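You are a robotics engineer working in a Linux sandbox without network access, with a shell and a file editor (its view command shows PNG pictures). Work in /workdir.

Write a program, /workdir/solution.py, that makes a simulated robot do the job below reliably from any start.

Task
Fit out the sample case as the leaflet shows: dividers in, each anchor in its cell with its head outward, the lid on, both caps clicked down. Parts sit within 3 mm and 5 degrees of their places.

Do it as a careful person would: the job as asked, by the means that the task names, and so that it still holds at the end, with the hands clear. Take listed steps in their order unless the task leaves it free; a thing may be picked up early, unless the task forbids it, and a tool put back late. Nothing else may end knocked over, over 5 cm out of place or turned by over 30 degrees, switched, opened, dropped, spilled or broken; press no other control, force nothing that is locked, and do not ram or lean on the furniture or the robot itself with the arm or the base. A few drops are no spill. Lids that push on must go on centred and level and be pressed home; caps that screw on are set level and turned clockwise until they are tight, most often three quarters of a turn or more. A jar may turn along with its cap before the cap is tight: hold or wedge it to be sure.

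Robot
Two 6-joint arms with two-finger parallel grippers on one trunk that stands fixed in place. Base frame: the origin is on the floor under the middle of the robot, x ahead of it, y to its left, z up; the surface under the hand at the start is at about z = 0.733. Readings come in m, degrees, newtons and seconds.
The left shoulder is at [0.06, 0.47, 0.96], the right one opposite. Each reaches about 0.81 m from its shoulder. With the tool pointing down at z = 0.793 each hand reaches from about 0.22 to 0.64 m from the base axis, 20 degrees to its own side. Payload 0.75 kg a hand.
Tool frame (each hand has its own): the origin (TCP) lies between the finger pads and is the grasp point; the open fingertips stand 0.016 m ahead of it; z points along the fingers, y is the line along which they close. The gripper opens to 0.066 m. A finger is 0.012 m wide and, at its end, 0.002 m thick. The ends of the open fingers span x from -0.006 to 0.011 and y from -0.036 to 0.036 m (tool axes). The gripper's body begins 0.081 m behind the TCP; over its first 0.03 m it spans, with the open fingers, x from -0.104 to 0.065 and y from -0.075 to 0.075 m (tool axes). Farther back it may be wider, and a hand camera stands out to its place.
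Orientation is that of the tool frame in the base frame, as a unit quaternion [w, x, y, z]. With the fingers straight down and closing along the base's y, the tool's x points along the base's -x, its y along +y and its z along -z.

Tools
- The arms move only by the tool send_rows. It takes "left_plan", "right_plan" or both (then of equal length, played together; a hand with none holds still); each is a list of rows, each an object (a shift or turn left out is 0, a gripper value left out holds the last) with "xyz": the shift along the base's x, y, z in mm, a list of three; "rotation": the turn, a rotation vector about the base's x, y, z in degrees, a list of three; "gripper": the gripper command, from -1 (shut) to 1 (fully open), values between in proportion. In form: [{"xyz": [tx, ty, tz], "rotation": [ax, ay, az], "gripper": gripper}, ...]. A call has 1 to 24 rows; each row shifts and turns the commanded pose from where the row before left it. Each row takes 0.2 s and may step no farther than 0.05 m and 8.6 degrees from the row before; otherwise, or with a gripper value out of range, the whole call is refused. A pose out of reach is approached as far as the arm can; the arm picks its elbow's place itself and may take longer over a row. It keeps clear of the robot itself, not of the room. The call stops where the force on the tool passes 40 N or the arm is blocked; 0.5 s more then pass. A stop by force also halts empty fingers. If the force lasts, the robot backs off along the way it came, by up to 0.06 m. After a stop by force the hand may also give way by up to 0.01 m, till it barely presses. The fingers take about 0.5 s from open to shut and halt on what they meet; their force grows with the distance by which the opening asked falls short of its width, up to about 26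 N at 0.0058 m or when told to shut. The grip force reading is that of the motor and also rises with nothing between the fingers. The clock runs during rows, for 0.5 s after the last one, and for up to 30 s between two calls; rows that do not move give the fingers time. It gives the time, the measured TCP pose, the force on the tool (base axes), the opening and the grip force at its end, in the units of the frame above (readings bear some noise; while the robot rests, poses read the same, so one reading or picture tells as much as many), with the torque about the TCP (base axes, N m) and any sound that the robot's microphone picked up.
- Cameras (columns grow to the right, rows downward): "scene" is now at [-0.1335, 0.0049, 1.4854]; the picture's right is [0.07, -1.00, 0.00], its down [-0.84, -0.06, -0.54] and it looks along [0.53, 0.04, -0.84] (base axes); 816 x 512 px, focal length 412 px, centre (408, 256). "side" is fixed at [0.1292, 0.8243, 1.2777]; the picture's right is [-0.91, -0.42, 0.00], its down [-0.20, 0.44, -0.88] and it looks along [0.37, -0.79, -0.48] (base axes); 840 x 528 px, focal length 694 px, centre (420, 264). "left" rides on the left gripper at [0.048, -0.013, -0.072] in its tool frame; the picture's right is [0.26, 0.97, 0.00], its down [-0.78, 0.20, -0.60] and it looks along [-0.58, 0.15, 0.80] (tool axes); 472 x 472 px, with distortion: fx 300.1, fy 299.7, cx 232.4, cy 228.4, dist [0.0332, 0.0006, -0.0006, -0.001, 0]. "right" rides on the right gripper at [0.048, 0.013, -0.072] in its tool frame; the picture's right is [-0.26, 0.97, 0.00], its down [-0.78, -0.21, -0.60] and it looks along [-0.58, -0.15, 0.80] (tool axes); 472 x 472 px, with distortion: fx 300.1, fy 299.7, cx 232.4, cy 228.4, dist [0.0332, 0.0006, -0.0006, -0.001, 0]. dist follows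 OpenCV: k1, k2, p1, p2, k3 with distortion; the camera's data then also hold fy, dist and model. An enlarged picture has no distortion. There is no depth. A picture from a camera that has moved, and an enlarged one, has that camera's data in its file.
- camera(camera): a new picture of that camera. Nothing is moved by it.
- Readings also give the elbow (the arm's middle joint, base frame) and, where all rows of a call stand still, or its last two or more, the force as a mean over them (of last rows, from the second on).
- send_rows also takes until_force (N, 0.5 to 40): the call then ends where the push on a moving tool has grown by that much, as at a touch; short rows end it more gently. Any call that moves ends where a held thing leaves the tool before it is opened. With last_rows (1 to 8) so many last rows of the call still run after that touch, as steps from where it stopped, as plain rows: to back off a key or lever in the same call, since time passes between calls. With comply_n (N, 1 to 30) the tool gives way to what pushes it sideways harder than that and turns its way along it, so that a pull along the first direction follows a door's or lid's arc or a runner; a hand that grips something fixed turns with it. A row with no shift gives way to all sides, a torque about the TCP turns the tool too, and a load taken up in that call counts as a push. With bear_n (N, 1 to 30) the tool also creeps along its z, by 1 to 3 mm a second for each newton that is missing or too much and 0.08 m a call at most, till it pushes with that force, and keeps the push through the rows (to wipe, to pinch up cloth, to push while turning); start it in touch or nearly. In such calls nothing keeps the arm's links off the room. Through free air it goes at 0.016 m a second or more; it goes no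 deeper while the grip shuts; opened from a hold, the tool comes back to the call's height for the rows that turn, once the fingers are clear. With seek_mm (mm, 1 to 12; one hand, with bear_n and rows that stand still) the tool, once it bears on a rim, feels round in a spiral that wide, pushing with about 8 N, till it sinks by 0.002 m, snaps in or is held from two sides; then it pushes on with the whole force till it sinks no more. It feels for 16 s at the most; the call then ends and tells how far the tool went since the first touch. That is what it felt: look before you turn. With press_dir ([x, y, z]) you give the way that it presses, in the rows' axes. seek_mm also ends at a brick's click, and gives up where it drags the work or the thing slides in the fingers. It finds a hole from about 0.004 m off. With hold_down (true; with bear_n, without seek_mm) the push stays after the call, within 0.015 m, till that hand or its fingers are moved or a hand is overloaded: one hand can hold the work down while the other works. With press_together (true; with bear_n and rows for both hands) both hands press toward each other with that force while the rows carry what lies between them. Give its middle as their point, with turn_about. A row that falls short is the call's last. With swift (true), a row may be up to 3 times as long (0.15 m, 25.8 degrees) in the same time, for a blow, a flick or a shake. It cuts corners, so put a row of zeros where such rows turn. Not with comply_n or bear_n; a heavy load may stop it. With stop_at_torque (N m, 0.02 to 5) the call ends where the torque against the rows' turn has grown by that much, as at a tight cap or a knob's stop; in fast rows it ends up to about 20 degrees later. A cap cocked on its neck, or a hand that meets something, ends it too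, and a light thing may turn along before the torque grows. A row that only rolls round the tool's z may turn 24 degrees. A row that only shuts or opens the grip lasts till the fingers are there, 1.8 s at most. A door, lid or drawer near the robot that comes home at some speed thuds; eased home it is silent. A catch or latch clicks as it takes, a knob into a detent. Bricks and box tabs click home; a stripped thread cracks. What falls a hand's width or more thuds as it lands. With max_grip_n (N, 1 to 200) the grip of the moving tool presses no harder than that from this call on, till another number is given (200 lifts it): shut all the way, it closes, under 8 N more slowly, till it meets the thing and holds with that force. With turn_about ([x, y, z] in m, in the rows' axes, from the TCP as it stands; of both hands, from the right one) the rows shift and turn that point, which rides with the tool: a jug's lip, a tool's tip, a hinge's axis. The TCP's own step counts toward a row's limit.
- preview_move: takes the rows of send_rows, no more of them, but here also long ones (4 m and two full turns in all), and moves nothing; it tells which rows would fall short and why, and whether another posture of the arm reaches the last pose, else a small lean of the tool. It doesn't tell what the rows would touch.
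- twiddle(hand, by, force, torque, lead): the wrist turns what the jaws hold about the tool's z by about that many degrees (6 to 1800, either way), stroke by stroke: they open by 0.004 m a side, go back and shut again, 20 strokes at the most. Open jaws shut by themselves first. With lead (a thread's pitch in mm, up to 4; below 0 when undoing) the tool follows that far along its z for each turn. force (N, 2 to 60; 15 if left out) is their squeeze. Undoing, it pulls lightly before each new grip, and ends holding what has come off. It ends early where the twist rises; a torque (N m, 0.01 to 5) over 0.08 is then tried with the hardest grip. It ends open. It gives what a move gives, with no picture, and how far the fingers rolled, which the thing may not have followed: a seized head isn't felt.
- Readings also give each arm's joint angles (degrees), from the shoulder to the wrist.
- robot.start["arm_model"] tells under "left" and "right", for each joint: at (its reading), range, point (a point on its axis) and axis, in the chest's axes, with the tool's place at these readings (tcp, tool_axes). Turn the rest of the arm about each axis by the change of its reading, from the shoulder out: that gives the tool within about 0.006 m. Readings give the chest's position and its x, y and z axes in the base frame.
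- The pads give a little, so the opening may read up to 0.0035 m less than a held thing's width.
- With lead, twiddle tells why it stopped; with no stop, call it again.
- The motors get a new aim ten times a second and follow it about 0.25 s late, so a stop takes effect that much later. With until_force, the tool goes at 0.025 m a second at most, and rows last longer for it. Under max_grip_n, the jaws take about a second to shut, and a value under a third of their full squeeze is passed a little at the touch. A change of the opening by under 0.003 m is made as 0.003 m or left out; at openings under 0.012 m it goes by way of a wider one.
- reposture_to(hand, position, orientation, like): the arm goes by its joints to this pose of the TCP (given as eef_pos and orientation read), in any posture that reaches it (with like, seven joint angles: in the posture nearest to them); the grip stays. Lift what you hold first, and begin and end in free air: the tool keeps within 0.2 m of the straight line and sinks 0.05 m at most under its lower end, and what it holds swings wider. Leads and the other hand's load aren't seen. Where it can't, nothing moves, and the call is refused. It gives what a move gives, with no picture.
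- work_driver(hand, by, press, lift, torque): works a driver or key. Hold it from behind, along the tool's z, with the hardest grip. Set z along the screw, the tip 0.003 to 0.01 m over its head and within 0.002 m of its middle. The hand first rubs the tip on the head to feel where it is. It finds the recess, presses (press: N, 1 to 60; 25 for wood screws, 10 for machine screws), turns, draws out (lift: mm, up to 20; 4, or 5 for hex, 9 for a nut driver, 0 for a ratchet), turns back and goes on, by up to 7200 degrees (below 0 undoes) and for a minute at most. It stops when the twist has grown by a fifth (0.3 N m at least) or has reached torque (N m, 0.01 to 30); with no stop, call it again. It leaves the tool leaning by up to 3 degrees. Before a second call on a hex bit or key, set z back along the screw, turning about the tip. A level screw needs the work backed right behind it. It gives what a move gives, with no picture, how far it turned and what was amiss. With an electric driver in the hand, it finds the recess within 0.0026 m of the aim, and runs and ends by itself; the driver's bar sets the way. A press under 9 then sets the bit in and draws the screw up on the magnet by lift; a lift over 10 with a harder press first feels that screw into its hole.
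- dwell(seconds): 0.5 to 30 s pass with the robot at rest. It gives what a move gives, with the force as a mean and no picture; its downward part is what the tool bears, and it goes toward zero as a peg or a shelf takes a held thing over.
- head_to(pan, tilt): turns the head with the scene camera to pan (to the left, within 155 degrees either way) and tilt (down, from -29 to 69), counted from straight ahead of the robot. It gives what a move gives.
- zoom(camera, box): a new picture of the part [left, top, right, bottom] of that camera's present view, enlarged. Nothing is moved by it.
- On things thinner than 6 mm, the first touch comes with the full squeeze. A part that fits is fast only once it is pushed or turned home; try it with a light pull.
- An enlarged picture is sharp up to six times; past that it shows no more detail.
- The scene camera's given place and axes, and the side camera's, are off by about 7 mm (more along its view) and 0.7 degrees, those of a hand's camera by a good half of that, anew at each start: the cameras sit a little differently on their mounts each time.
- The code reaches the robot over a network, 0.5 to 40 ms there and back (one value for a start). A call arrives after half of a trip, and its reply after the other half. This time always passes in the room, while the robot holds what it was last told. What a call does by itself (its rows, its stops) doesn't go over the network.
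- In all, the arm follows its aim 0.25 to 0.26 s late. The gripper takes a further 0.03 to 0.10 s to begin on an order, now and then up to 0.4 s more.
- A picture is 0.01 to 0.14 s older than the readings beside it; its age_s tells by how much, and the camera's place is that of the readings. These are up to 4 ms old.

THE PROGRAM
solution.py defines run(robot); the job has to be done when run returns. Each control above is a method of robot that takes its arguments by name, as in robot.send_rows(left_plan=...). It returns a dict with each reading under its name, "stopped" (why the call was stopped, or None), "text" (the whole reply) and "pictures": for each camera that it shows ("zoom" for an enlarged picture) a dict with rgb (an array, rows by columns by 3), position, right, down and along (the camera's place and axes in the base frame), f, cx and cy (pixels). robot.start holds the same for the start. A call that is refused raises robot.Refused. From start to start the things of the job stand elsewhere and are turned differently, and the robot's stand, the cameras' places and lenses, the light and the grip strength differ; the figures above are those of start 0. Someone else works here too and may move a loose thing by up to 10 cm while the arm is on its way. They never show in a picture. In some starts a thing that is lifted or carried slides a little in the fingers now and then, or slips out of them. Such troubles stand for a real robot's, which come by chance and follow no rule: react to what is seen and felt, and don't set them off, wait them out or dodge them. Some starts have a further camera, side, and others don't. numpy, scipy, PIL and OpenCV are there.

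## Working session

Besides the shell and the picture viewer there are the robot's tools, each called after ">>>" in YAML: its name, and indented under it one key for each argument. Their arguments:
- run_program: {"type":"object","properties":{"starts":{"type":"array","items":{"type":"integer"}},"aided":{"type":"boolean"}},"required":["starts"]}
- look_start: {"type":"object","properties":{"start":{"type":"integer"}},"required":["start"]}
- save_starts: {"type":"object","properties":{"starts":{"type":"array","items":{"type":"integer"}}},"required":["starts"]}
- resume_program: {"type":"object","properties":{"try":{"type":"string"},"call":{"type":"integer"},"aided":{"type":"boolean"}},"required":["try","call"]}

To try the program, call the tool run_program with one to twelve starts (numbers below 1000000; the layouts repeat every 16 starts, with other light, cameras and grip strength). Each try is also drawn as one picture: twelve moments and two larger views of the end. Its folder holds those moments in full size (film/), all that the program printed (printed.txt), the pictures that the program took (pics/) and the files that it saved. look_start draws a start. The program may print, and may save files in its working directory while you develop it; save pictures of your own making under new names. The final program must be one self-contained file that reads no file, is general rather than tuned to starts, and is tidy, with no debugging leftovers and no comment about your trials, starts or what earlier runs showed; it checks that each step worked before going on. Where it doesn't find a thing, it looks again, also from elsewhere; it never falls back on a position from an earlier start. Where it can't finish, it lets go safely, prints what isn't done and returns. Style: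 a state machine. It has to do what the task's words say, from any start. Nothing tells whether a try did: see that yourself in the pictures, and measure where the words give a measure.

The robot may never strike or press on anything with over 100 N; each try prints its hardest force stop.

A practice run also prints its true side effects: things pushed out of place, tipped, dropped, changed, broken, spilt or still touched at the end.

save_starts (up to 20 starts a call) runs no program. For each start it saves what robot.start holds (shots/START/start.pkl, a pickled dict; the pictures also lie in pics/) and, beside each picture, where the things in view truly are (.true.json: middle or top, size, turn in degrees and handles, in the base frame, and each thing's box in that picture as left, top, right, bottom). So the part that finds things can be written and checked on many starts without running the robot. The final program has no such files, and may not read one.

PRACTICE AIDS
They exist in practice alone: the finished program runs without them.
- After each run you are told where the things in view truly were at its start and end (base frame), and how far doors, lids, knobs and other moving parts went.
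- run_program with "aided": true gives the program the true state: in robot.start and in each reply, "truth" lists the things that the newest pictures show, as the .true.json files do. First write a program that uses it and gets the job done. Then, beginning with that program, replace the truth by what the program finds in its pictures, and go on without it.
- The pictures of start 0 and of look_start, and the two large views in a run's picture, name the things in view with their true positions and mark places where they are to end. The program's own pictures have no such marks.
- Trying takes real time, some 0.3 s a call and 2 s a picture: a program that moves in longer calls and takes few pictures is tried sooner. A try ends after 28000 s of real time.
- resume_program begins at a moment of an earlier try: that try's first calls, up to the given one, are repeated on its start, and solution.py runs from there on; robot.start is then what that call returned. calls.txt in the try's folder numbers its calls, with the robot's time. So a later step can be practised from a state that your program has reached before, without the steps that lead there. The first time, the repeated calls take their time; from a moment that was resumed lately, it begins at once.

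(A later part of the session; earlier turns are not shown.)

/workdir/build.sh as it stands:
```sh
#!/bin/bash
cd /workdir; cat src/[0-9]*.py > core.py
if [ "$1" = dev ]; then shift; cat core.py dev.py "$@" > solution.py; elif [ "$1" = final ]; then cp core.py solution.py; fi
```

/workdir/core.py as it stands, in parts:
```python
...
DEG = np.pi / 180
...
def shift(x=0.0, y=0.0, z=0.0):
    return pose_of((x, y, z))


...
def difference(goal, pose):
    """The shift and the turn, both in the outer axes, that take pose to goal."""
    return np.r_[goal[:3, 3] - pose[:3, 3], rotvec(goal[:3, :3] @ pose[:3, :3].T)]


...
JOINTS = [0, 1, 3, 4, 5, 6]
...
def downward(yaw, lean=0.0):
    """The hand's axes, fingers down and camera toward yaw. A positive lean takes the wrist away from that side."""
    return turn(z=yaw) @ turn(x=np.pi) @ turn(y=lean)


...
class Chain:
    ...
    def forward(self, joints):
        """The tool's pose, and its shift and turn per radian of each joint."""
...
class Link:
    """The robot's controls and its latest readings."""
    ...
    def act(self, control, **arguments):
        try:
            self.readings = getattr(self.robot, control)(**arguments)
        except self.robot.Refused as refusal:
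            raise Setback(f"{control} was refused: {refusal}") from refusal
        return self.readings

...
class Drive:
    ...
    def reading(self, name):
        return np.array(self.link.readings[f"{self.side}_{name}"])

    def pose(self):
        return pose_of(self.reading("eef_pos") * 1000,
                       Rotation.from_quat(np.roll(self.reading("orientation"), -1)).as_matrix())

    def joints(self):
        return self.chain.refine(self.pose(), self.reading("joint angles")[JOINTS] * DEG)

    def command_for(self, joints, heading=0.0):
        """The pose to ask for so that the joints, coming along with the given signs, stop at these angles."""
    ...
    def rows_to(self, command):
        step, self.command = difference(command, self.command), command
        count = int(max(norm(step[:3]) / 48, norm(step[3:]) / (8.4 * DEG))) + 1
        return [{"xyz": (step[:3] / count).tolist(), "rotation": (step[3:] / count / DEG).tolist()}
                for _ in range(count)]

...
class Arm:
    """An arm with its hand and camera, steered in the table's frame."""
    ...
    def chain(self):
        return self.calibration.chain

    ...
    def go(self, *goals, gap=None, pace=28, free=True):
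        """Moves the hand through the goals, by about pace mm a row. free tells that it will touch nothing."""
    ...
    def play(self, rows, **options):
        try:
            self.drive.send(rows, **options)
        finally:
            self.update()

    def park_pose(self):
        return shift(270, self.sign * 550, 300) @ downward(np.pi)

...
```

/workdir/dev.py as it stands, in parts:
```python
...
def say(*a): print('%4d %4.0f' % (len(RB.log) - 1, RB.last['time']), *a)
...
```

>>> run_program:
  starts: [3,1]
  aided: true

```text
start 3: the program ran to its end; ended at 514 s after 392 calls; force stops 0; side effects: none; picture: runs/012_start3/film.png
truly, at the start (base frame, m): wooden sample case middle [0.529, -0.036, 0.762], turned -91.0 degrees; red cross divider middle [0.327, -0.387, 0.76], turned -67.0 degrees; white long divider middle [0.351, -0.377, 0.76], turned -67.0 degrees; white long divider middle [0.375, -0.366, 0.76], turned -67.0 degrees; white long divider middle [0.399, -0.356, 0.76], turned -67.0 degrees; white long divider middle [0.423, -0.346, 0.76], turned -67.0 degrees; gold countersunk anchor middle [0.501, 0.344, 0.746], turned 91.0 degrees; gold stud anchor middle [0.378, 0.142, 0.747], turned 68.0 degrees; gold dome anchor middle [0.646, 0.213, 0.747], turned -100.0 degrees; gold hook anchor middle [0.442, 0.227, 0.748], turned 95.0 degrees; gold eye anchor middle [0.323, 0.352, 0.748], turned 92.0 degrees; silver countersunk anchor middle [0.374, 0.327, 0.746], turned -79.0 degrees; silver stud anchor middle [0.59, 0.207, 0.747], turned 94.0 degrees; silver dome anchor middle [0.297, 0.166, 0.747], turned -90.0 degrees; silver hook anchor middle [0.529, 0.227, 0.748], turned -76.0 degrees; silver eye anchor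 middle [0.433, 0.346, 0.748], turned 102.0 degrees
truly, at the end (base frame, m): wooden sample case middle [0.36, 0.03, 0.762], turned -88.0 degrees; red cross divider middle [0.36, 0.03, 0.757], turned 2.0 degrees; white long divider middle [0.306, 0.028, 0.772], turned -89.0 degrees; white long divider middle [0.342, 0.029, 0.757], turned -88.0 degrees; white long divider middle [0.378, 0.03, 0.757], turned -88.0 degrees; white long divider middle [0.414, 0.031, 0.757], turned -89.0 degrees; gold countersunk anchor middle [0.501, 0.344, 0.746], turned 91.0 degrees; gold stud anchor middle [0.47, 0.443, 0.747], turned 8.0 degrees; gold dome anchor middle [0.646, 0.213, 0.747], turned -100.0 degrees; gold hook anchor middle [0.442, 0.227, 0.748], turned 95.0 degrees; gold eye anchor middle [0.433, 0.086, 0.754], turned 163.0 degrees; silver countersunk anchor middle [0.374, 0.327, 0.746], turned -79.0 degrees; silver stud anchor middle [0.59, 0.207, 0.747], turned 94.0 degrees; silver dome anchor middle [0.322, 0.225, 0.747], turned 180.0 degrees; silver hook anchor middle [0.529, 0.227, 0.748], turned -76.0 degrees; silver eye anchor middle [0.433, 0.346, 0.748], turned 102.0 degrees

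start 1: the program ran to its end; ended at 377 s after 279 calls; force stops 0; side effects: sc strip0 is still touched; picture: runs/012_start1/film.png
truly, at the start (base frame, m): wooden sample case middle [0.553, 0.057, 0.75], turned -91.0 degrees; red cross divider middle [0.339, -0.237, 0.748], turned -105.0 degrees; white long divider middle [0.365, -0.244, 0.748], turned -105.0 degrees; white long divider middle [0.39, -0.251, 0.748], turned -105.0 degrees; white long divider middle [0.415, -0.258, 0.748], turned -105.0 degrees; white long divider middle [0.44, -0.264, 0.748], turned -105.0 degrees; gold countersunk anchor middle [0.544, 0.451, 0.734], turned 94.0 degrees; gold stud anchor middle [0.404, 0.188, 0.735], turned 90.0 degrees; gold dome anchor middle [0.692, 0.425, 0.735], turned -109.0 degrees; gold hook anchor middle [0.481, 0.267, 0.736], turned 96.0 degrees; gold eye anchor middle [0.342, 0.422, 0.736], turned 122.0 degrees; silver countersunk anchor middle [0.422, 0.405, 0.734], turned -94.0 degrees; silver stud anchor middle [0.638, 0.288, 0.735], turned 106.0 degrees; silver dome anchor middle [0.341, 0.236, 0.735], turned -73.0 degrees; silver hook anchor middle [0.572, 0.309, 0.736], turned -93.0 degrees; silver eye anchor middle [0.486, 0.453, 0.736], turned 106.0 degrees
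truly, at the end (base frame, m): wooden sample case middle [0.346, 0.032, 0.75], turned -90.0 degrees; red cross divider middle [0.349, 0.037, 0.761], turned 180.0 degrees; white long divider middle [0.292, 0.032, 0.78], turned -92.0 degrees; white long divider middle [0.39, -0.251, 0.748], turned -105.0 degrees; white long divider middle [0.415, -0.258, 0.748], turned -105.0 degrees; white long divider middle [0.44, -0.265, 0.748], turned -105.0 degrees; gold countersunk anchor middle [0.544, 0.451, 0.734], turned 94.0 degrees; gold stud anchor middle [0.399, 0.285, 0.735], turned 121.0 degrees; gold dome anchor middle [0.692, 0.425, 0.735], turned -109.0 degrees; gold hook anchor middle [0.481, 0.267, 0.736], turned 96.0 degrees; gold eye anchor middle [0.342, 0.422, 0.736], turned 122.0 degrees; silver countersunk anchor middle [0.422, 0.405, 0.734], turned -94.0 degrees; silver stud anchor middle [0.638, 0.288, 0.735], turned 106.0 degrees; silver dome anchor middle [0.341, 0.236, 0.735], turned -73.0 degrees; silver hook anchor middle [0.572, 0.309, 0.736], turned -93.0 degrees; silver eye anchor middle [0.486, 0.453, 0.736], turned 106.0 degrees
```

```bash
cd /workdir; grep -v '  go' runs/012_start3/printed.txt | sed 's/  */ /g' | cut -c1-170 | awk '/SLIDE/{p=1} p' | head -130
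```

```text
 134 179 SLIDE left [-113.5 -71.4 34. ] 11
 140 195 look l case 0.98 0.97 0.98 0.96 dh [-0.9 -0.7 -0.7 0.6 0.1 -0.3]
 146 202 look l case 0.95 0.97 0.95 0.96 dh [ 0.6 0. 0.4 -0.6 0.3 -0.1]
 151 207 look l case 0.84 0.98 0.84 0.96 dh [-0. -0.1 -0.2 0. 0. 0. ]
 152 209 gap 0 -> 7.7 23.6
 155 211 look l case 0.95 0.97 0.95 0.96 dh [-0.9 0.1 -0.9 0.2 -0.2 0.1]
 158 214 look l case 0.74 0.98 0.74 0.97 dh [-1.7 -0. -0.2 0. -0. -0. ]
 161 217 look l case 0.93 0.98 0.93 0.96 dh [ 1.3 0.1 -0.3 -0.1 0. -0.1]
 164 220 look l case 0.96 0.96 0.96 0.96 dh [ 1.2 0.1 0.8 -0.2 0.1 0.1]
 167 223 look l case 0.98 0.97 0.98 0.97 dh [-0.3 0.1 -0.2 0. -0. 0. ]
 170 226 look l case 0.97 0.96 0.97 0.96 dh [-0.1 0.1 0.2 0. 0. 0. ]
 173 229 look l case 0.94 0.96 0.94 0.97 dh [ 0.2 0.1 -0. -0.1 -0. -0.2]
 176 232 look l case 0.94 0.97 0.94 0.97 dh [ 0.4 0.1 0.1 0.1 0. -0.1]
 179 235 look l case 0.95 0.97 0.95 0.98 dh [-0.3 0. -0.3 0. 0. 0. ]
 182 237 look l case 0.78 0.96 0.78 0.97 dh [-0.8 -0.3 0. 0. -0.1 0.2]
 183 239 gap 26 -> 25.7 0.1
 186 242 look l case 0.97 0.97 0.98 0.97 dh [ 0.1 -0.2 -0.5 -0.1 -0. 0.1]
 186 242 CASE off [12.74 5.03 0. 0. 0. 2.62]
 186 242 SEAT cross divider right
 193 259 look r cross divider 0.98 0.99 0.98 0.99 dh [-0.5 1.5 -0.7 0.5 -0.1 -0.1]
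 196 261 look r cross divider 0.98 0.99 0.97 0.92 dh [ 0.2 0.1 -0. 0.1 0.1 -0. ]
 201 267 look r cross divider 0.98 0.99 0.96 0.95 dh [ 0.3 -0. 0.1 -0. 0.1 -0. ]
 202 268 gap 0 -> 2.0 24.0
 207 276 look r cross divider 0.95 0.94 0.98 0.00 dh [ 0. -1.4 0.4 -0.1 0.1 -0.1] grip [-0.2 0.3 0.3 -0.5 -0.4 0.2]
 213 282 look r cross divider 0.96 0.94 0.99 0.00 dh [ 0.2 0.4 0.3 0. 0. -0.2] grip [ 0.1 0.4 -0.2 -0.4 -0.4 0.1]
 216 284 look r cross divider 0.96 0.95 0.99 0.00 dh [-0.1 -0.3 -0.2 -0. 0. 0. ] grip [ 0.1 0.5 -0.8 -0.3 -0.6 0.1]
 220 291 pressed 5 [316.6 32.84 37.41] [array([322.8, 29.1, 773.9]), array([322.8, 29. , 773.9]), array([322.6, 29. , 773.8]), array([322.6, 29. , 773.8])] [4.0, 8.2, 6.8
 221 292 gap 16.0 -> 16.1 0.1
 224 294 look r cross divider 0.76 0.95 0.85 0.00 dh [-0.5 0.8 -0.4 -0.1 0.1 0.4]
 224 294 TRUE cross divider [ 0. 0. 20.] 90 seen [ 0. -0.1 20.5] 90.0
 224 294 SEAT long divider 1 right
 230 309 look r long divider 1 0.97 0.99 0.99 0.99 dh [-0.7 -0.4 0.4 -0.3 -0.4 -0.2]
 233 312 look r long divider 1 0.93 0.99 0.99 0.98 dh [0.2 0.5 0.1 0. 0.2 0. ]
 234 314 gap 0 -> 2.0 24.4
 239 322 look r long divider 1 0.93 0.96 0.95 0.99 dh [ 0.3 -0.1 -0.1 -0.4 0. 0.1] grip [-0.1 -0.1 -0.2 0.2 0.4 -0.1]
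 245 328 look r long divider 1 0.92 0.97 0.96 0.99 dh [ 0.1 0.1 0.2 0. -0. 0. ] grip [-0.1 -0.1 -0.2 0.3 0.4 -0.2]
 251 334 look r long divider 1 0.93 0.96 0.97 0.99 dh [-0.1 -0.1 -0.4 -0. -0. -0. ] grip [-0.1 -0. -0.4 0.3 0.4 -0.2]
 257 340 look r long divider 1 0.92 0.97 0.95 1.00 dh [-0. 0.1 0. 0.2 0. 0.1] grip [-0.1 0. -0.5 0.3 0.3 -0.2]
 263 346 look r long divider 1 0.93 0.96 0.96 0.99 dh [ 0. -0.1 0. 0. -0. -0.1] grip [-0.1 -0. -0.4 0.3 0.3 -0.2]
 267 353 pressed 5 [304.71 7.53 49.97] [array([309.3, 4.6, 786.9]), array([309.2, 4.4, 786.8]), array([309.2, 4.5, 786.7]), array([309.2, 4.5, 786.7])] [4.9, 8.9, 8.5]
 268 354 gap 16.0 -> 16.1 0.1
 271 356 look r long divider 1 0.95 0.73 0.96 0.02 dh [ 1.1 0.2 1.4 0.3 0.3 -0.2]
 271 356 TRUE long divider 1 [ 0.1 -53. 36. ] 0 seen [ 3.6 -55. 20.5] 0.8
 271 356 SEAT long divider 2 right
 275 362 look r long divider 2 0.99 0.99 1.00 0.99 dh [-0.8 -0.4 -0.9 -0.1 -0.2 0.2]
 279 366 look r long divider 2 0.94 0.99 0.98 0.99 dh [-0.1 0.3 0. 0.1 0.1 -0. ]
 280 368 gap 0 -> 2.0 24.2
 285 376 look r long divider 2 0.67 0.77 0.98 1.00 dh [ 0.2 0.2 0.1 -0.2 -0. 0. ] grip [-0.2 0.8 0.8 -0.6 0.3 -0.1]
 288 378 look r long divider 2 0.64 0.78 0.97 1.00 dh [ 0.2 -0.1 -0.5 -0.1 0.2 0. ] grip [-0.2 0.9 0.5 -0.6 0.3 -0.1]
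 292 386 pressed 5 [340.71 8.7 37.04] [array([344.6, 6.1, 773.8]), array([344.5, 6.1, 773.3]), array([344.6, 6.2, 773.5]), array([344.4, 5.6, 773.5])] [1.1, 1.2, 8.7]
 293 387 gap 16.0 -> 16.1 0.1
 296 389 look r long divider 2 0.75 0.75 0.95 0.81 dh [ 0.1 0.1 0.7 0.2 -0.1 -0.1]
 296 389 TRUE long divider 2 [ 0.4 -18. 20. ] 0 seen [ 0.8 -18. 20.5] -0.2
 296 389 SEAT long divider 3 right
 300 396 look r long divider 3 0.97 0.99 0.96 0.99 dh [-0.6 -0.4 0.2 0. -0.2 0.1]
 303 398 look r long divider 3 0.97 0.99 0.99 1.00 dh [-0. -0.1 -0.1 0.2 0.1 -0.1]
 304 400 gap 0 -> 2.0 24.3
 309 408 look r long divider 3 0.67 0.80 0.96 0.99 dh [ 1.2 0.4 0. -0.2 0.8 0. ] grip [-0.1 -0.5 1.1 -0.2 0.3 0.4]
 315 414 look r long divider 3 0.71 0.80 0.95 0.99 dh [-0. -0.3 0. -0.3 0. 0.1] grip [-0.1 -0.5 1.2 -0.3 0.4 0.5]
 319 421 pressed 5 [377.47 -10.67 37.38] [array([380.4, -13.2, 773.5]), array([380.4, -13.4, 773.2]), array([380.3, -13.3, 773.1]), array([380.2, -13.6, 773.2])] [-0.8, -
 320 422 gap 16.0 -> 16.1 0.0
 323 424 look r long divider 3 0.80 0.80 0.96 0.97 dh [-0.4 -0.1 0.1 0.5 -0.5 -0.1]
 323 424 TRUE long divider 3 [ 0.7 19. 20. ] 0 seen [ 0.5 18.1 20.5] -0.1
 323 424 SEAT long divider 4 right
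 327 431 look r long divider 4 0.98 0.96 0.98 1.00 dh [-0.1 -0.3 -0.1 -0.3 -0.4 0.2]
 330 434 look r long divider 4 0.99 0.98 0.99 1.00 dh [-0.2 -0.3 -0.2 0.5 -0.1 -0.1]
 331 436 gap 0 -> 2.2 24.0
 336 443 look r long divider 4 0.81 0.82 0.96 0.99 dh [ 0.3 0.4 -1. -0.1 0.5 0. ] grip [-0.3 -0.6 -0.4 -1.1 -0.2 0. ]
 341 448 look r long divider 4 0.84 0.82 0.94 0.99 dh [-0.1 -0.2 0.3 0.1 -0. 0. ] grip [-0.2 -0.6 -0.5 -1.1 -0.2 0.1]
 345 456 pressed 5 [412.73 6.65 33.09] [array([412.4, 4.7, 769.1]), array([412.5, 3.8, 767.7]), array([412.5, 3.8, 767.6]), array([412.6, 4.7, 768. ])] [-3.3, -4.2, 9.0]
 346 457 gap 16.2 -> 16.3 0.1
 349 459 look r long divider 4 0.78 0.82 0.97 0.97 dh [-0.2 0.3 0.5 -0.5 -0.1 -0.1]
 349 459 TRUE long divider 4 [-0.1 55. 20. ] 0 seen [ 0.1 54.4 20.5] -0.1
 349 459 SEAT gold eye anchor left
 356 476 look l gold eye anchor 0.98 0.95 0.97 0.96 dh [ 0.1 0.6 0.9 0. 0.3 -0.1]
 361 481 look l gold eye anchor 0.94 0.95 0.99 0.98 dh [-0.4 -0.1 -0.5 0.2 0.6 0. ]
 365 484 look l gold eye anchor 0.97 0.94 0.98 0.96 dh [ 0.2 0. 0. -0.1 0.1 0.1]
 366 486 gap 0 -> 13.4 24.1
 371 493 look l gold eye anchor 0.93 0.84 0.92 0.92 dh [ 0.6 0.4 -0.6 0.3 -0.8 -0.1] grip [ 0.5 -0.5 -0.9 -0.3 0.7 -0.1]
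 374 496 look l gold eye anchor 0.91 0.83 0.83 0.95 dh [-0.1 0.2 -0.2 0.1 -0. -0. ] grip [ 0.8 -0.6 -0.9 0.1 0.3 -0.2]
 376 496 look l gold eye anchor 0.91 0.83 0.81 0.94 dh [ 0. -0. 0. 0. -0. -0.] grip [ 0.7 -0.6 -0.7 0.4 0.2 -0.2]
 382 504 look l gold eye anchor 0.74 0.81 0.46 0.67 dh [-0.3 -0.2 0.5 -0.1 -0. -0. ] grip [ 0.7 -0.4 -0.8 -0.1 0.1 -0.3]
 388 510 look l gold eye anchor 0.71 0.82 0.45 0.75 dh [ 0.3 0.1 -0.1 -0. 0. 0.1] grip [ 0.7 -0.4 -0.7 -0.4 0.1 -0.2]
 389 512 gap 18.4 -> 18.5 0.1
CRASH
Traceback (most recent call last):
 File "solution.py", line 1723, in run
 try: (globals().get('main') or _real_run)(RB)
 ~~~~~~~~~~~~~~~~~~~~~~~~~~~~~~~~~~~~^^^^
 File "solution.py", line 1770, in main
 for x in B.dividers+B.anchors[:5]: fit(x)
 ~~~^^^
 File "solution.py", line 1767, in fit
 say('SEAT',x.name,pl.arm.side); W.seat(pl); used.append(pl.target[:3,3]); true_in_case(x); return pl
 ~~~~~~^^^^
 File "solution.py", line 1648, in seat
 self.bench.look(arm, part)
 ~~~~~~~~~~~~~~~^^^^^^^^^^^
 File "solution.py", line 1709, in f
 r = real(self, *a, **k)
 File "solution.py", line 1369, in look
 raise Setback(f"the {part.name} is not where it was")
<run_path>.Setback: the gold eye anchor is not where it was
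 392 514 END wall 494 cpu 73



 
```

View /workdir/runs/012_start3/film.png

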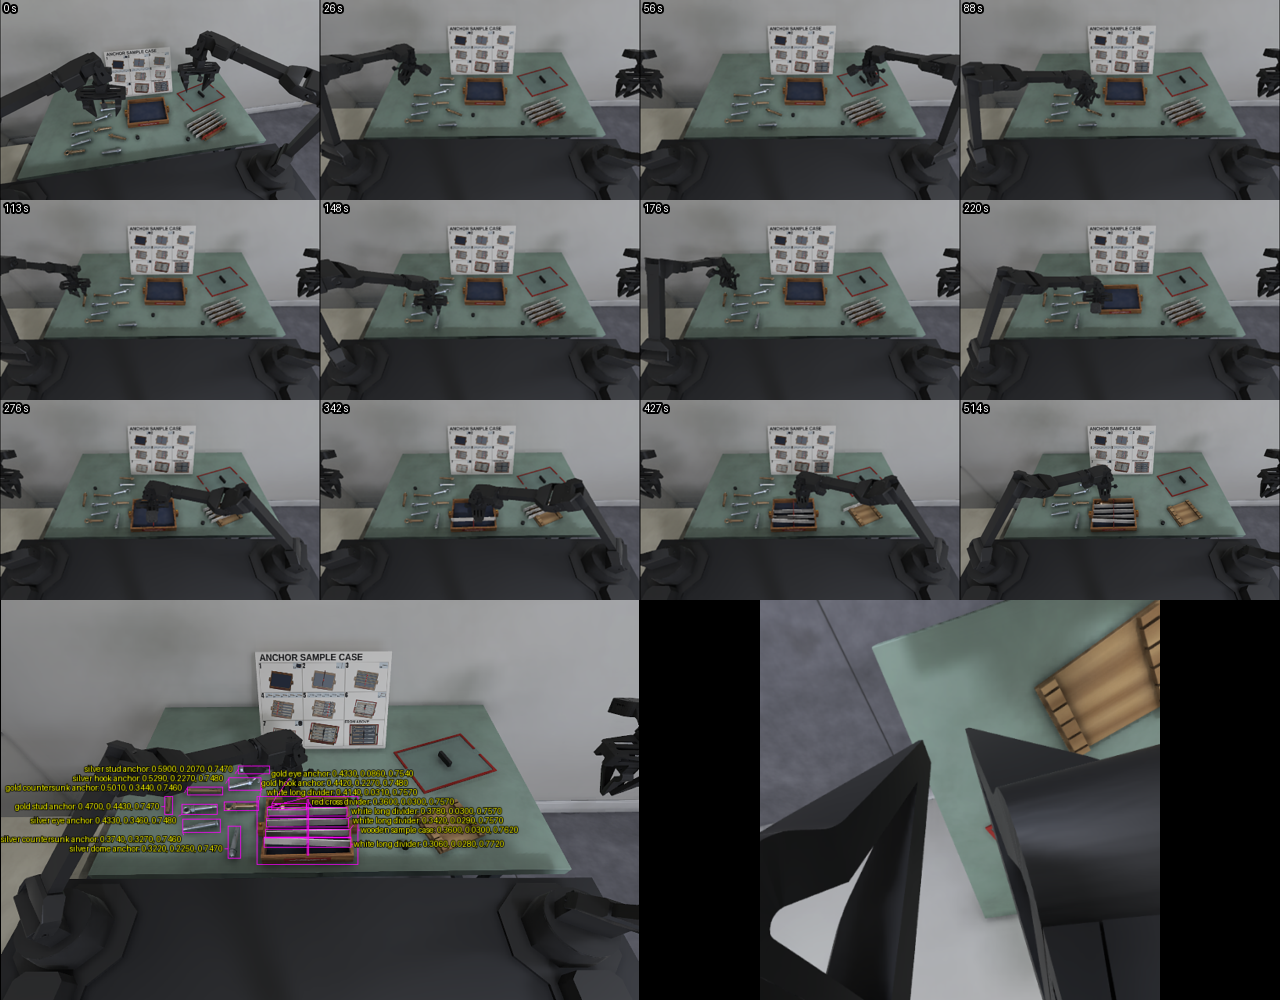

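```bash
cd /workdir && cat mont.py | head -20; d=runs/012_start3; python3 mont.py tmp/a.png 1 0.9 $d/o0263.jpg $d/o0388.jpg; ls $d/pics | tail -4; sed 's/  */ /g' $d/printed.txt | awk '$1>=235 && $1<=268 || $1>=372 && $1<=391' | grep ' go' | cut -c1-120
```

```text
import sys, cv2, numpy as np
def mont(files,out,cols=2,scale=1.0):
    ims=[cv2.imread(f) if isinstance(f,str) else f for f in files]
    h=max(i.shape[0] for i in ims); w=max(i.shape[1] for i in ims)
    rows=(len(ims)+cols-1)//cols
    G=np.zeros((rows*h,cols*w,3),np.uint8)
    for k,i in enumerate(ims):
        G[k//cols*h:k//cols*h+i.shape[0],k%cols*w:k%cols*w+i.shape[1]]=i
        if isinstance(files[k],str): cv2.putText(G,files[k].split('/')[-1][:-4],(k%cols*w+3,k//cols*h+14),0,0.45/min(1,scale),(0,255,255),1)
    if scale!=1: G=cv2.resize(G,None,fx=scale,fy=scale,interpolation=cv2.INTER_AREA if scale<1 else cv2.INTER_CUBIC)
    cv2.imwrite(out,G)
if __name__=='__main__':
    mont(sys.argv[4:],sys.argv[1],int(sys.argv[2]),float(sys.argv[3]))
433_zoom.json
433_zoom.png
434_zoom.json
434_zoom.png
 235 316 go [ 358. -396. 65.] miss [-0.1 -0.2 1.5 0.1 -0.3 0.1]
 236 317 go [ 358. -397. 96.] miss [-0.6 0.4 1.9 0.1 -0.1 0.2]
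 237 322 go [304. 7. 79.] miss [ 0.9 0.2 1. 0.1 0.1 -0.2]
 240 324 go [304. 8. 70.] miss [ 1.3 -0.6 -0.6 -0.1 0.2 -0.2]
 241 325 go [304. 8. 70.] miss [ 0.7 -0.7 -1.4 -0.4 0.1 -0.2]
 242 326 go [304. 8. 70.] miss [ 0.7 -0.7 -1.4 -0.4 0.1 -0.2]
 243 328 go [304. 8. 70.] miss [ 0.5 -0.4 -1.3 0. 0. 0.3]
 246 330 go [304. 8. 70.] miss [-0.5 -0.9 -0.6 -0.3 0. -0.2]
 247 331 go [304. 8. 70.] miss [-0.1 -0.4 -0.6 -0.2 -0. 0.1]
 248 332 go [304. 8. 70.] miss [-0.2 -0.2 0.6 0.3 -0.2 -0. ]
 249 334 go [304. 8. 70.] miss [-0.5 0. 1. 0.3 -0. 0.3]
 252 336 go [304. 8. 70.] miss [ 0.3 -0.3 0.3 -0.1 -0.2 -0.4]
 253 337 go [304. 8. 70.] miss [-0.1 0.2 0.5 -0. -0.2 0.3]
 254 338 go [304. 8. 70.] miss [-0.4 0. -0.5 -0.2 0. 0.2]
 255 340 go [304. 8. 70.] miss [-0.5 -0.2 -0.5 -0.2 0. 0.2]
 258 342 go [304. 8. 70.] miss [-0.5 0.1 -0.4 -0. 0.1 -0.3]
 259 343 go [304. 8. 70.] miss [ 0.3 -0.6 -0.6 -0. -0.1 0.4]
 260 344 go [304. 8. 70.] miss [ 0.2 0.6 1. 0. -0. -0.1]
 261 346 go [304. 8. 70.] miss [-0.3 0.7 0.6 0. 0.1 0. ]
 264 349 go [304. 8. 36.] miss [ 0.4 0. 14.5 0.4 -0.2 -0.1]
 372 496 go [427. 85. 63.] miss [ 0.7 0. 0.3 -0.1 -0.1 -0. ]
 374 496 look l gold eye anchor 0.91 0.83 0.83 0.95 dh [-0.1 0.2 -0.2 0.1 -0. -0. ] grip [ 0.8 -0.6 -0.9 0.1 0.3 -0.2]
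 376 496 look l gold eye anchor 0.91 0.83 0.81 0.94 dh [ 0. -0. 0. 0. -0. -0.] grip [ 0.7 -0.6 -0.7 0.4 0.2 -0.2]
 377 500 go [427. 86. 39.] miss [-2.2 -0.9 -1.1 0.4 0. -0.5]
 378 501 go [427. 86. 39.] miss [-1.1 -0.2 -1.2 0.2 0. -0.2]
 379 502 go [427. 86. 39.] miss [-1.2 -0.9 -0.6 0. 0.2 -0.1]
 380 504 go [427. 86. 39.] miss [-0.7 -0.8 -2.5 -0.1 -0.2 -0.1]
 382 504 look l gold eye anchor 0.74 0.81 0.46 0.67 dh [-0.3 -0.2 0.5 -0.1 -0. -0. ] grip [ 0.7 -0.4 -0.8 -0.1 0.1 -0.3]
 383 506 go [428. 86. 39.] miss [-0.5 0.1 -1.4 0.3 0.1 0. ]
 384 508 go [428. 86. 39.] miss [-0.9 -0.2 -1.4 0.2 0.1 -0.1]
 385 509 go [428. 86. 39.] miss [-1.1 1. -1.3 0.4 0.3 -0.1]
 386 510 go [428. 86. 39.] miss [-0.4 -0.8 -0.7 -0.1 -0. -0.2]
 388 510 look l gold eye anchor 0.71 0.82 0.45 0.75 dh [ 0.3 0.1 -0.1 -0. 0. 0.1] grip [ 0.7 -0.4 -0.7 -0.4 0.1 -0.2]
 390 514 go [429. 84. 71.] miss [ 0.4 -1. 0.9 -0.2 0. 0.1]
```

View /workdir/tmp/a.png

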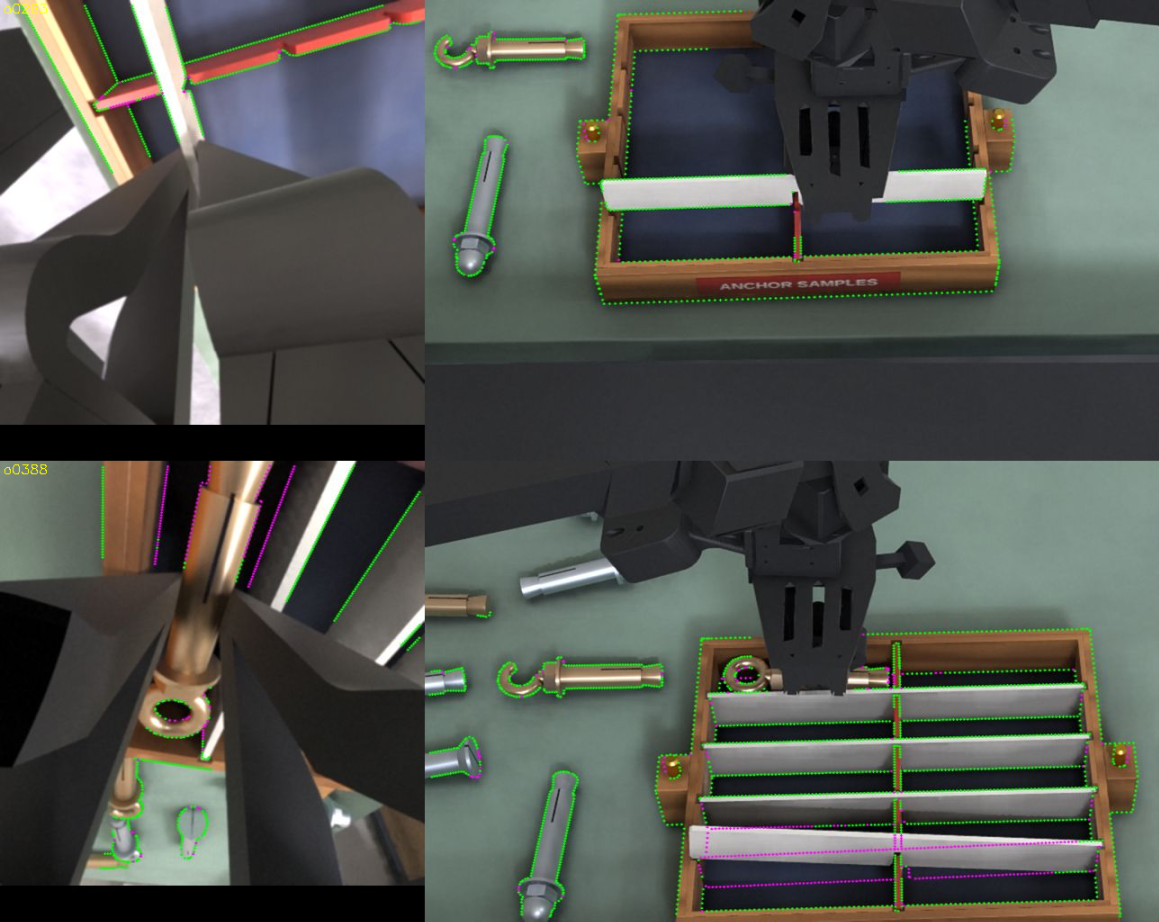

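```bash
cd /workdir && sed 's/  */ /g' runs/012_start1/printed.txt | awk '/SEAT cross/{p=1} p' | cut -c1-150 | head -60 | grep -v 'File\|\^\|~'; ls runs/012_start1 | tr '\n' ' ' | tail -c 400; head -c 600 runs/012_start3/calls.txt | tail -c 300;  ls runs/012_start3/pics | wc -l
```

```text
 179 238 SEAT cross divider right
 181 248 go [270. 550. 300.] miss [ 0.8 0.1 -1.1 -0.4 0.4 0.2]
 182 249 go [ 269. -550. 301.] miss [ 0.6 -0.7 -1.7 0.1 0.2 0.1]
 184 257 go [ 334. -273. 72.] miss [-0.7 -0.7 -0.3 -0.2 0.2 0.1]
 186 257 look r cross divider 0.97 0.96 0.95 0.96 dh [-1.1 0.1 0.1 0.8 -1.2 0.1]
 187 260 go [ 334. -273. 40.] miss [ 0.2 0.4 -0.4 -0.2 0.1 -0.2]
 189 260 look r cross divider 0.94 0.97 0.98 0.93 dh [-0.1 -0.2 0.1 0.2 0.1 0. ]
 190 262 gap 0 -> 1.9 29.7
 191 264 go [ 334. -273. 65.] miss [-0.3 0.1 1.7 0.3 -0.3 -0. ]
 192 265 go [ 334. -273. 96.] miss [ 0.4 0.4 0.7 0.3 -0.2 -0. ]
 195 280 go [308. 34. 78.] miss [ 1.1 0.5 2. 0.3 -0.2 0.1]
 197 280 look r cross divider 0.94 0.97 0.97 0.00 dh [-0.4 0. -0.1 0.2 0.2 -0.2] grip [-0.4 0.3 1.3 0.1 -4.2 0.4]
 198 282 go [307. 35. 71.] miss [-1. 0. -0.6 -0.1 0.1 -0.3]
 199 284 go [307. 35. 71.] miss [-0.9 0.9 1.4 0.1 0. 0.3]
 200 285 go [307. 35. 71.] miss [-0.7 -0.3 -1. 0.1 -0.1 -0.3]
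 201 286 go [307. 35. 71.] miss [-1.2 -1.6 -0.8 -0.4 0.1 -0.2]
 203 286 look r cross divider 0.96 0.97 0.98 0.00 dh [ 0.1 -0.2 0. 0.1 0. 0.1] grip [-0.5 0.3 1.2 0.1 -4.5 0.4]
 204 288 go [307. 35. 71.] miss [ 0.8 0.2 -0.5 -0.1 0. 0. ]
 205 289 go [307. 35. 71.] miss [ 0. -1.3 -1.9 -0.2 0.2 0. ]
 206 291 go [307. 35. 71.] miss [ 0.2 -0.2 -0.9 0.1 0. -0.1]
 208 291 look r cross divider 0.92 0.97 0.98 0.00 dh [ 0.4 -0.5 0.5 -0. 0. -0. ] grip [-0.5 0.3 1.3 0.1 -4.5 0.4]
 209 293 go [307. 35. 71.] miss [-0.7 0.2 0.1 0.1 0.1 0. ]
 210 294 go [307. 35. 71.] miss [0.2 0.5 0.2 0.1 0.1 0. ]
 212 294 look r cross divider 0.92 0.97 0.98 0.00 dh [ 0.1 -0.2 0.5 -0. -0.1 0. ] grip [-0.5 0.3 1.3 0.1 -4.6 0.4]
 213 297 go [307. 35. 37.] miss [ 3. 3.2 10.3 0.9 -0.7 0.2]
 216 301 pressed 5 [310.5 39.42 47.47] [array([313.1, 30.6, 769. ]), array([313. , 30.5, 769. ]), array([312.8, 31. , 769.6]), array([313.6, 32.2, 769
 217 302 gap 15.9 -> 15.8 0.1
 218 304 go [311. 39. 77.] miss [ 0. 0.6 -1.5 -0.3 0.1 0.2]
 220 304 look r cross divider 0.66 0.96 0.87 0.00 dh [ 2.8 -8.5 6.7 1.1 -0.9 -0.9]
 220 304 TRUE cross divider [-7. 4. 36.] -89 seen [-0.6 1.5 20.5] -89.3
 220 304 SEAT long divider 1 right
 221 306 go [313. 31. 83.] miss [ 0.5 -0.3 0.4 0.1 -0. 0. ]
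 224 321 go [ 363. -264. 72.] miss [-0. 0.3 0. 0. 0.3 -0.2]
 226 321 look r long divider 1 0.82 0.97 0.95 0.99 dh [-4.4 4.3 -5.5 -1.2 0.5 0.9]
 227 323 go [ 363. -264. 64.] miss [0.3 2.1 2.1 0.1 0.1 0.3]
 228 325 go [ 363. -264. 64.] miss [ 0. 0.7 -1. -0.3 0.1 0. ]
 230 325 look r long divider 1 0.94 0.97 0.98 0.99 dh [ 1. 4.2 -0. 0. 0.1 -0. ]
 231 327 go [ 363. -264. 64.] miss [ 0.9 1.6 0.8 -0.1 -0.1 0. ]
 233 327 look r long divider 1 0.95 0.97 0.98 0.99 dh [ 0.4 -0.2 -0.1 0. 0.1 -0.1]
 234 329 go [ 363. -264. 40.] miss [-0.2 -0.7 -0.7 -0.1 0.1 -0. ]
 236 329 look r long divider 1 0.88 0.97 0.99 0.99 dh [-0.2 0.3 0.2 -0.2 0.1 0.1]
 237 331 gap 0 -> 1.9 29.6
 238 333 go [ 363. -264. 64.] miss [ 0.5 0.7 0.9 0.1 -0.1 0. ]
 239 334 go [ 364. -264. 96.] miss [-0.4 0. 0.8 0. 0. 0.1]
 240 338 go [295. 8. 78.] miss [ 1.3 -0.1 -0.8 -0.2 0.2 -0.1]
 242 338 look r long divider 1 0.77 0.93 0.91 0.98 dh [ 1. -3.5 -2.3 -2.5 1. 1.7] grip [ 4. -0.2 0.2 0.4 4.2 0.5]
 243 340 go [296. 6. 71.] miss [ 1.3 0.6 0.5 0. -0. -0.1]
 244 342 go [296. 6. 71.] miss [ 0.7 -0.6 -0.9 0.1 -0.1 -0.1]
 245 343 go [296. 6. 71.] miss [ 0.8 -0.2 -1.3 0.3 -0.1 -0.2]
 246 344 go [296. 6. 71.] miss [ 0. -1.6 -0.3 -0.3 0.1 -0.2]
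 248 344 look r long divider 1 0.78 0.95 0.94 0.96 dh [-0.1 0.1 -2. -0.7 0.4 1.4] grip [ 3.4 0.1 -2. 0.6 6.4 0.9]
 249 346 go [295. 7. 69.] miss [-0.4 -1.3 2. 0.1 0.3 0.1]
 250 348 go [295. 7. 69.] miss [ 0.3 -0.7 2. -0. 0.2 0.2]
 251 349 go [295. 7. 69.] miss [ 0.7 1.4 1.1 0.4 -0.1 0.1]
 252 350 go [295. 7. 69.] miss [-0. 1.6 0.9 0.4 -0.1 -0.2]
 254 350 look r long divider 1 0.75 0.96 0.94 0.98 dh [ 0.3 -0. -0. 0. 0.1 -0.1] grip [ 3.7 0. -1.5 0.5 7. 0.7]
 255 352 go [295. 8. 69.] miss [0.5 1.5 1.1 0.5 0.1 0.1]
 256 354 go [295. 8. 69.] miss [ 0.3 1.4 1.4 0.3 -0.1 0. ]
 257 355 go [295. 8. 69.] miss [-0. 0.6 -1.5 0.4 -0.2 0.1]
 258 356 go [295. 8. 69.] miss [-0.1 -0.4 -0.6 -0.1 -0.1 0.1]
 o0108.jpg o0112.jpg o0118.jpg o0123.jpg o0128.jpg o0134.jpg o0140.jpg o0144.jpg o0148.jpg o0151.jpg o0154.jpg o0157.jpg o0160.jpg o0163.jpg o0166.jpg o0169.jpg o0172.jpg o0175.jpg o0179.jpg o0186.jpg o0189.jpg o0197.jpg o0203.jpg o0208.jpg o0212.jpg o0220.jpg o0226.jpg o0230.jpg o0233.jpg o0236.jpg o0242.jpg o0248.jpg o0254.jpg o0260.jpg o0265.jpg o0271.jpg o0275.jpg pics printed.txt solution.py s zoom
22 18.6 s zoom
23 19.0 s zoom
24 19.4 s zoom
25 21.2 s send_rows
26 26.2 s send_rows
27 26.2 s zoom
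28 26.2 s zoom
29 26.3 s zoom
30 31.1 s send_rows
31 36.4 s send_rows
32 36.4 s zoom
33 36.5 s zoom
34 38.5 s send_rows
35 42.4 s send_rows
36 42.4 s zoom
37 42.4 s zoom
38 48.5 s send_rows
39 362
```

```bash
cd /workdir && cat > tmp/m3.py <<'EOF'

def main(rb):
    link=Link(rb); arms=[Arm(link,s) for s in ('left','right')]
    for a in arms: a.go(a.park_pose(),gap=30)
    a=arms[1]; d=a.drive; G=shift(330,10,150)@downward(90*DEG); a.go(G); T=d.joints(); P0=d.pose()
    def squeeze(ks,hold=2,**o):
        rows=[]
        for k in ks: rows+=d.rows_to(d.command_for(T,k))+[{}]*hold
        if o.pop('both',0): o['left_plan']=[{}]*len(rows)
        a.play(rows,**o); raw=d.reading('joint angles')[JOINTS]*DEG
        return np.r_[difference(d.pose(),P0)/U,(d.joints()-T)/DEG,difference(d.pose(),d.chain.forward(raw)[0])/U]
    for name,ks,o in [('+-',(1,-1),{}),('-+',(-1,1),{}),('big+',(-1.6,1),{}),('big-',(1.6,-1),{}),('swift',(-1.6,1),dict(swift=True)),('about',(-1.6,1),dict(turn_about=[0,0,0])),('both',(-1.6,1),dict(both=1)),('until',(-1.6,1),dict(until_force=39)),('torque',(-1.6,1),dict(stop_at_torque=5)),('zero',(1,),{}),('hold0',(1,-1,1,-1),dict(hold=0)),('hold1',(1,-1),dict(hold=1))]:
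        try: R=np.array([squeeze(ks,**o) for _ in range(12)])
        except Setback as e: say(name,e); continue
        say(name,'mean',R.mean(0)[6:12],'std',R.std(0)[:6],R.std(0)[6:12],R.std(0)[12:])
    print(RB.last['text'])
EOF
./build.sh dev tmp/m3.py
```

```text
(no output)
```

>>> run_program:
  starts: [3]
  aided: true

```text
start 3: the program ran to its end; ended at 266 s after 150 calls; force stops 0; side effects: none; picture: runs/013_start3/film.png
truly, at the start (base frame, m): wooden sample case middle [0.529, -0.036, 0.762], turned -91.0 degrees; red cross divider middle [0.327, -0.387, 0.76], turned -67.0 degrees; white long divider middle [0.351, -0.377, 0.76], turned -67.0 degrees; white long divider middle [0.375, -0.366, 0.76], turned -67.0 degrees; white long divider middle [0.399, -0.356, 0.76], turned -67.0 degrees; white long divider middle [0.423, -0.346, 0.76], turned -67.0 degrees; gold countersunk anchor middle [0.501, 0.344, 0.746], turned 91.0 degrees; gold stud anchor middle [0.378, 0.142, 0.747], turned 68.0 degrees; gold dome anchor middle [0.646, 0.213, 0.747], turned -100.0 degrees; gold hook anchor middle [0.442, 0.227, 0.748], turned 95.0 degrees; gold eye anchor middle [0.323, 0.352, 0.748], turned 92.0 degrees; silver countersunk anchor middle [0.374, 0.327, 0.746], turned -79.0 degrees; silver stud anchor middle [0.59, 0.207, 0.747], turned 94.0 degrees; silver dome anchor middle [0.297, 0.166, 0.747], turned -90.0 degrees; silver hook anchor middle [0.529, 0.227, 0.748], turned -76.0 degrees; silver eye anchor middle [0.433, 0.346, 0.748], turned 102.0 degrees
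truly, at the end (base frame, m): wooden sample case middle [0.529, -0.036, 0.762], turned -91.0 degrees; red cross divider middle [0.327, -0.387, 0.76], turned -67.0 degrees; white long divider middle [0.351, -0.377, 0.76], turned -67.0 degrees; white long divider middle [0.375, -0.366, 0.76], turned -67.0 degrees; white long divider middle [0.399, -0.356, 0.76], turned -67.0 degrees; white long divider middle [0.423, -0.346, 0.76], turned -67.0 degrees; gold countersunk anchor middle [0.501, 0.344, 0.746], turned 91.0 degrees; gold stud anchor middle [0.378, 0.142, 0.747], turned 68.0 degrees; gold dome anchor middle [0.646, 0.213, 0.747], turned -100.0 degrees; gold hook anchor middle [0.442, 0.227, 0.748], turned 95.0 degrees; gold eye anchor middle [0.323, 0.352, 0.748], turned 92.0 degrees; silver countersunk anchor middle [0.374, 0.327, 0.746], turned -79.0 degrees; silver stud anchor middle [0.59, 0.207, 0.747], turned 94.0 degrees; silver dome anchor middle [0.297, 0.166, 0.747], turned -90.0 degrees; silver hook anchor middle [0.529, 0.227, 0.748], turned -76.0 degrees; silver eye anchor middle [0.433, 0.346, 0.748], turned 102.0 degrees
```

```bash
cd /workdir && sed 's/  */ /g' runs/013_start3/printed.txt | head -40
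```

```text
 18 37 +- mean [ 0.01 0.28 -0.47 0. 0.23 0.2 ] std [0.51 0.67 1.39 0.13 0.12 0.12] [0.03 0.08 0.35 0.09 0.24 0.12] [0.25 0.21 0.29 0.04 0.06 0.07]
 30 57 -+ mean [ 0.03 0.15 -0.03 0.06 0.01 0.29] std [0.45 0.46 1.22 0.11 0.08 0.11] [0.05 0.08 0.27 0.07 0.21 0.07] [0.19 0.24 0.38 0.05 0.06 0.07]
 42 78 big+ mean [ 0.09 -0.23 0.24 -0.02 -0.01 0.33] std [0.55 0.6 0.99 0.16 0.09 0.14] [0.05 0.17 0.35 0.09 0.23 0.16] [0.14 0.15 0.29 0.05 0.04 0.04]
 54 99 big- mean [ 0.09 0.17 -0.2 -0.01 0.01 0.22] std [0.7 0.9 1.3 0.21 0.18 0.13] [0.07 0.11 0.23 0.07 0.17 0.17] [0.17 0.17 0.3 0.06 0.04 0.06]
 66 119 swift mean [ 0.02 0.1 -0.24 -0.02 0.18 0.27] std [0.65 0.84 1.16 0.18 0.12 0.13] [0.05 0.1 0.27 0.05 0.15 0.13] [0.3 0.27 0.36 0.04 0.05 0.05]
 78 140 about mean [ 0.01 -0.14 0.22 -0.01 0.07 0.32] std [0.62 0.89 1.1 0.2 0.11 0.12] [0.04 0.2 0.4 0.06 0.24 0.14] [0.23 0.19 0.29 0.06 0.05 0.06]
 90 160 both mean [-0.01 -0. -0.01 0.03 0.14 0.3 ] std [0.62 0.63 0.85 0.2 0.13 0.14] [0.06 0.11 0.23 0.09 0.18 0.15] [0.19 0.22 0.3 0.04 0.05 0.06]
 102 200 until mean [-0.01 0.06 -0.18 0.02 0.21 0.17] std [0.47 0.92 1.13 0.23 0.15 0.07] [0.03 0.13 0.3 0.07 0.21 0.07] [0.25 0.26 0.27 0.06 0.08 0.04]
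 114 221 torque mean [ 0.02 -0.06 0.08 -0.03 0.05 0.31] std [0.41 0.88 1.25 0.18 0.09 0.16] [0.04 0.18 0.34 0.04 0.17 0.16] [0.26 0.19 0.41 0.07 0.07 0.06]
 126 235 zero mean [-0.01 0.14 -0.09 0.03 0.06 0.07] std [0. 0. 0. 0. 0. 0.] [0. 0. 0. 0. 0. 0.] [0. 0. 0. 0. 0. 0.]
 138 250 hold0 mean [-0.01 -0.11 -0.41 -0.02 0.16 0.1 ] std [0.27 0.48 1.24 0.14 0.11 0.08] [0.02 0.13 0.25 0.08 0.21 0.06] [0.15 0.19 0.42 0.04 0.05 0.06]
 150 266 hold1 mean [ 0.04 0.05 -0.39 0.02 0.21 0.16] std [0.34 0.58 0.86 0.1 0.08 0.12] [0.04 0.1 0.17 0.08 0.17 0.13] [0.22 0.13 0.19 0.05 0.04 0.07]
time: 266.2
left_eef_pos: [0.2711, 0.5497, 1.0295]
left_orientation: [-0.004, 0.002, 1.0, 0.001]
left_force: [-5.0, -3.9, -3.9]
left_wrist_torque: [-0.06, 0.1, 0.08]
left_finger_gap: 0.0299
left_finger_force: 0.1
left_joint angles: [-20.4, -24.8, 0.0, 120.2, -0.2, 85.0, -20.7]
left_elbow: [-0.0068, 0.4448, 1.257]
right_eef_pos: [0.3303, 0.0116, 0.8853]
right_orientation: [0.0, 0.708, 0.706, -0.001]
right_force: [2.4, 5.3, -3.7]
right_wrist_torque: [-0.12, -0.04, -0.11]
right_finger_gap: 0.0299
right_finger_force: 0.0
right_joint angles: [60.7, 45.5, 0.0, 52.7, 0.0, 81.9, 150.8]
right_elbow: [0.185, -0.2469, 1.128]
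right joints allow a turn about the tool's z of: [20.0, -320.0]
chest position: [-0.0001, 0.0001, 0.96]
chest axes: [[1.0, 0.0, 0.0], [0.0, 1.0, 0.0], [0.0, 0.0, 1.0]]
head pan, tilt: [-8.6, 45.4]
 150 266 END wall 124 cpu 1



 
```

```bash
cd /workdir && cat > tmp/m3.py <<'EOF'

def main(rb):
    link=Link(rb); arms=[Arm(link,s) for s in ('left','right')]
    for a in arms: a.go(a.park_pose(),gap=30)
    a=arms[1]; d=a.drive; G=shift(330,10,150)@downward(90*DEG); a.go(G); T=d.joints(); P0=d.pose()
    def res(): return np.r_[difference(d.pose(),P0)/U,(d.joints()-T)/DEG]
    def squeeze(ks,hold=2,**o):
        rows=[]
        for k in ks: rows+=d.rows_to(d.command_for(T,k))+[{}]*hold
        a.play(rows,**o); return res()
    def rep(name,R): R=np.array(R); say(name,'mean',R.mean(0)[6:12],'std',R.std(0)[:6],R.std(0)[6:12])
    rep('big+',[squeeze((-4,1),hold=8) for _ in range(16)])
    rep('big-',[squeeze((4,-1),hold=8) for _ in range(16)])
    rep('+-',[squeeze((1,-1),hold=8) for _ in range(16)])
    squeeze((-4,1,0),hold=3)
    for k in range(3): a.play([{}]*5); say('still',res())
    for e in (0.001,0.01,0.1,0.3):
        R=[]
        for k in range(8): a.play([{'xyz':[0,0,e*(-1)**k]},{},{}]); R.append(res())
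        rep('tiny %g'%e,R); print(np.array(R)[:,10])
    R=[]
    for k in range(8): a.play([{},{'xyz':[0,0,.3*(-1)**k]},{},{}]); R.append(res())
    rep('still first',R)
    R=[]
    for k in range(8): a.play([{'rotation':[0,0,2*(-1)**k]},{},{}]); R.append(res())
    rep('roll',R)
    R=[]
    for k in range(8): a.play([{'gripper':.3*(-1)**k},{},{}]); R.append(res())
    rep('gripper',R)
    R=[]; C=d.command
    for k in range(10): link.act('reposture_to',hand='right',position=(C[:3,3]/1000).tolist(),orientation=np.roll(Rotation.from_matrix(C[:3,:3]).as_quat(),1).tolist()); R.append(res())
    rep('reposture',R)
    print(rb.preview_move(right_plan=[{'xyz':[0,0,1]}])['text'])
EOF
./build.sh dev tmp/m3.py
```

```text
(no output)
```

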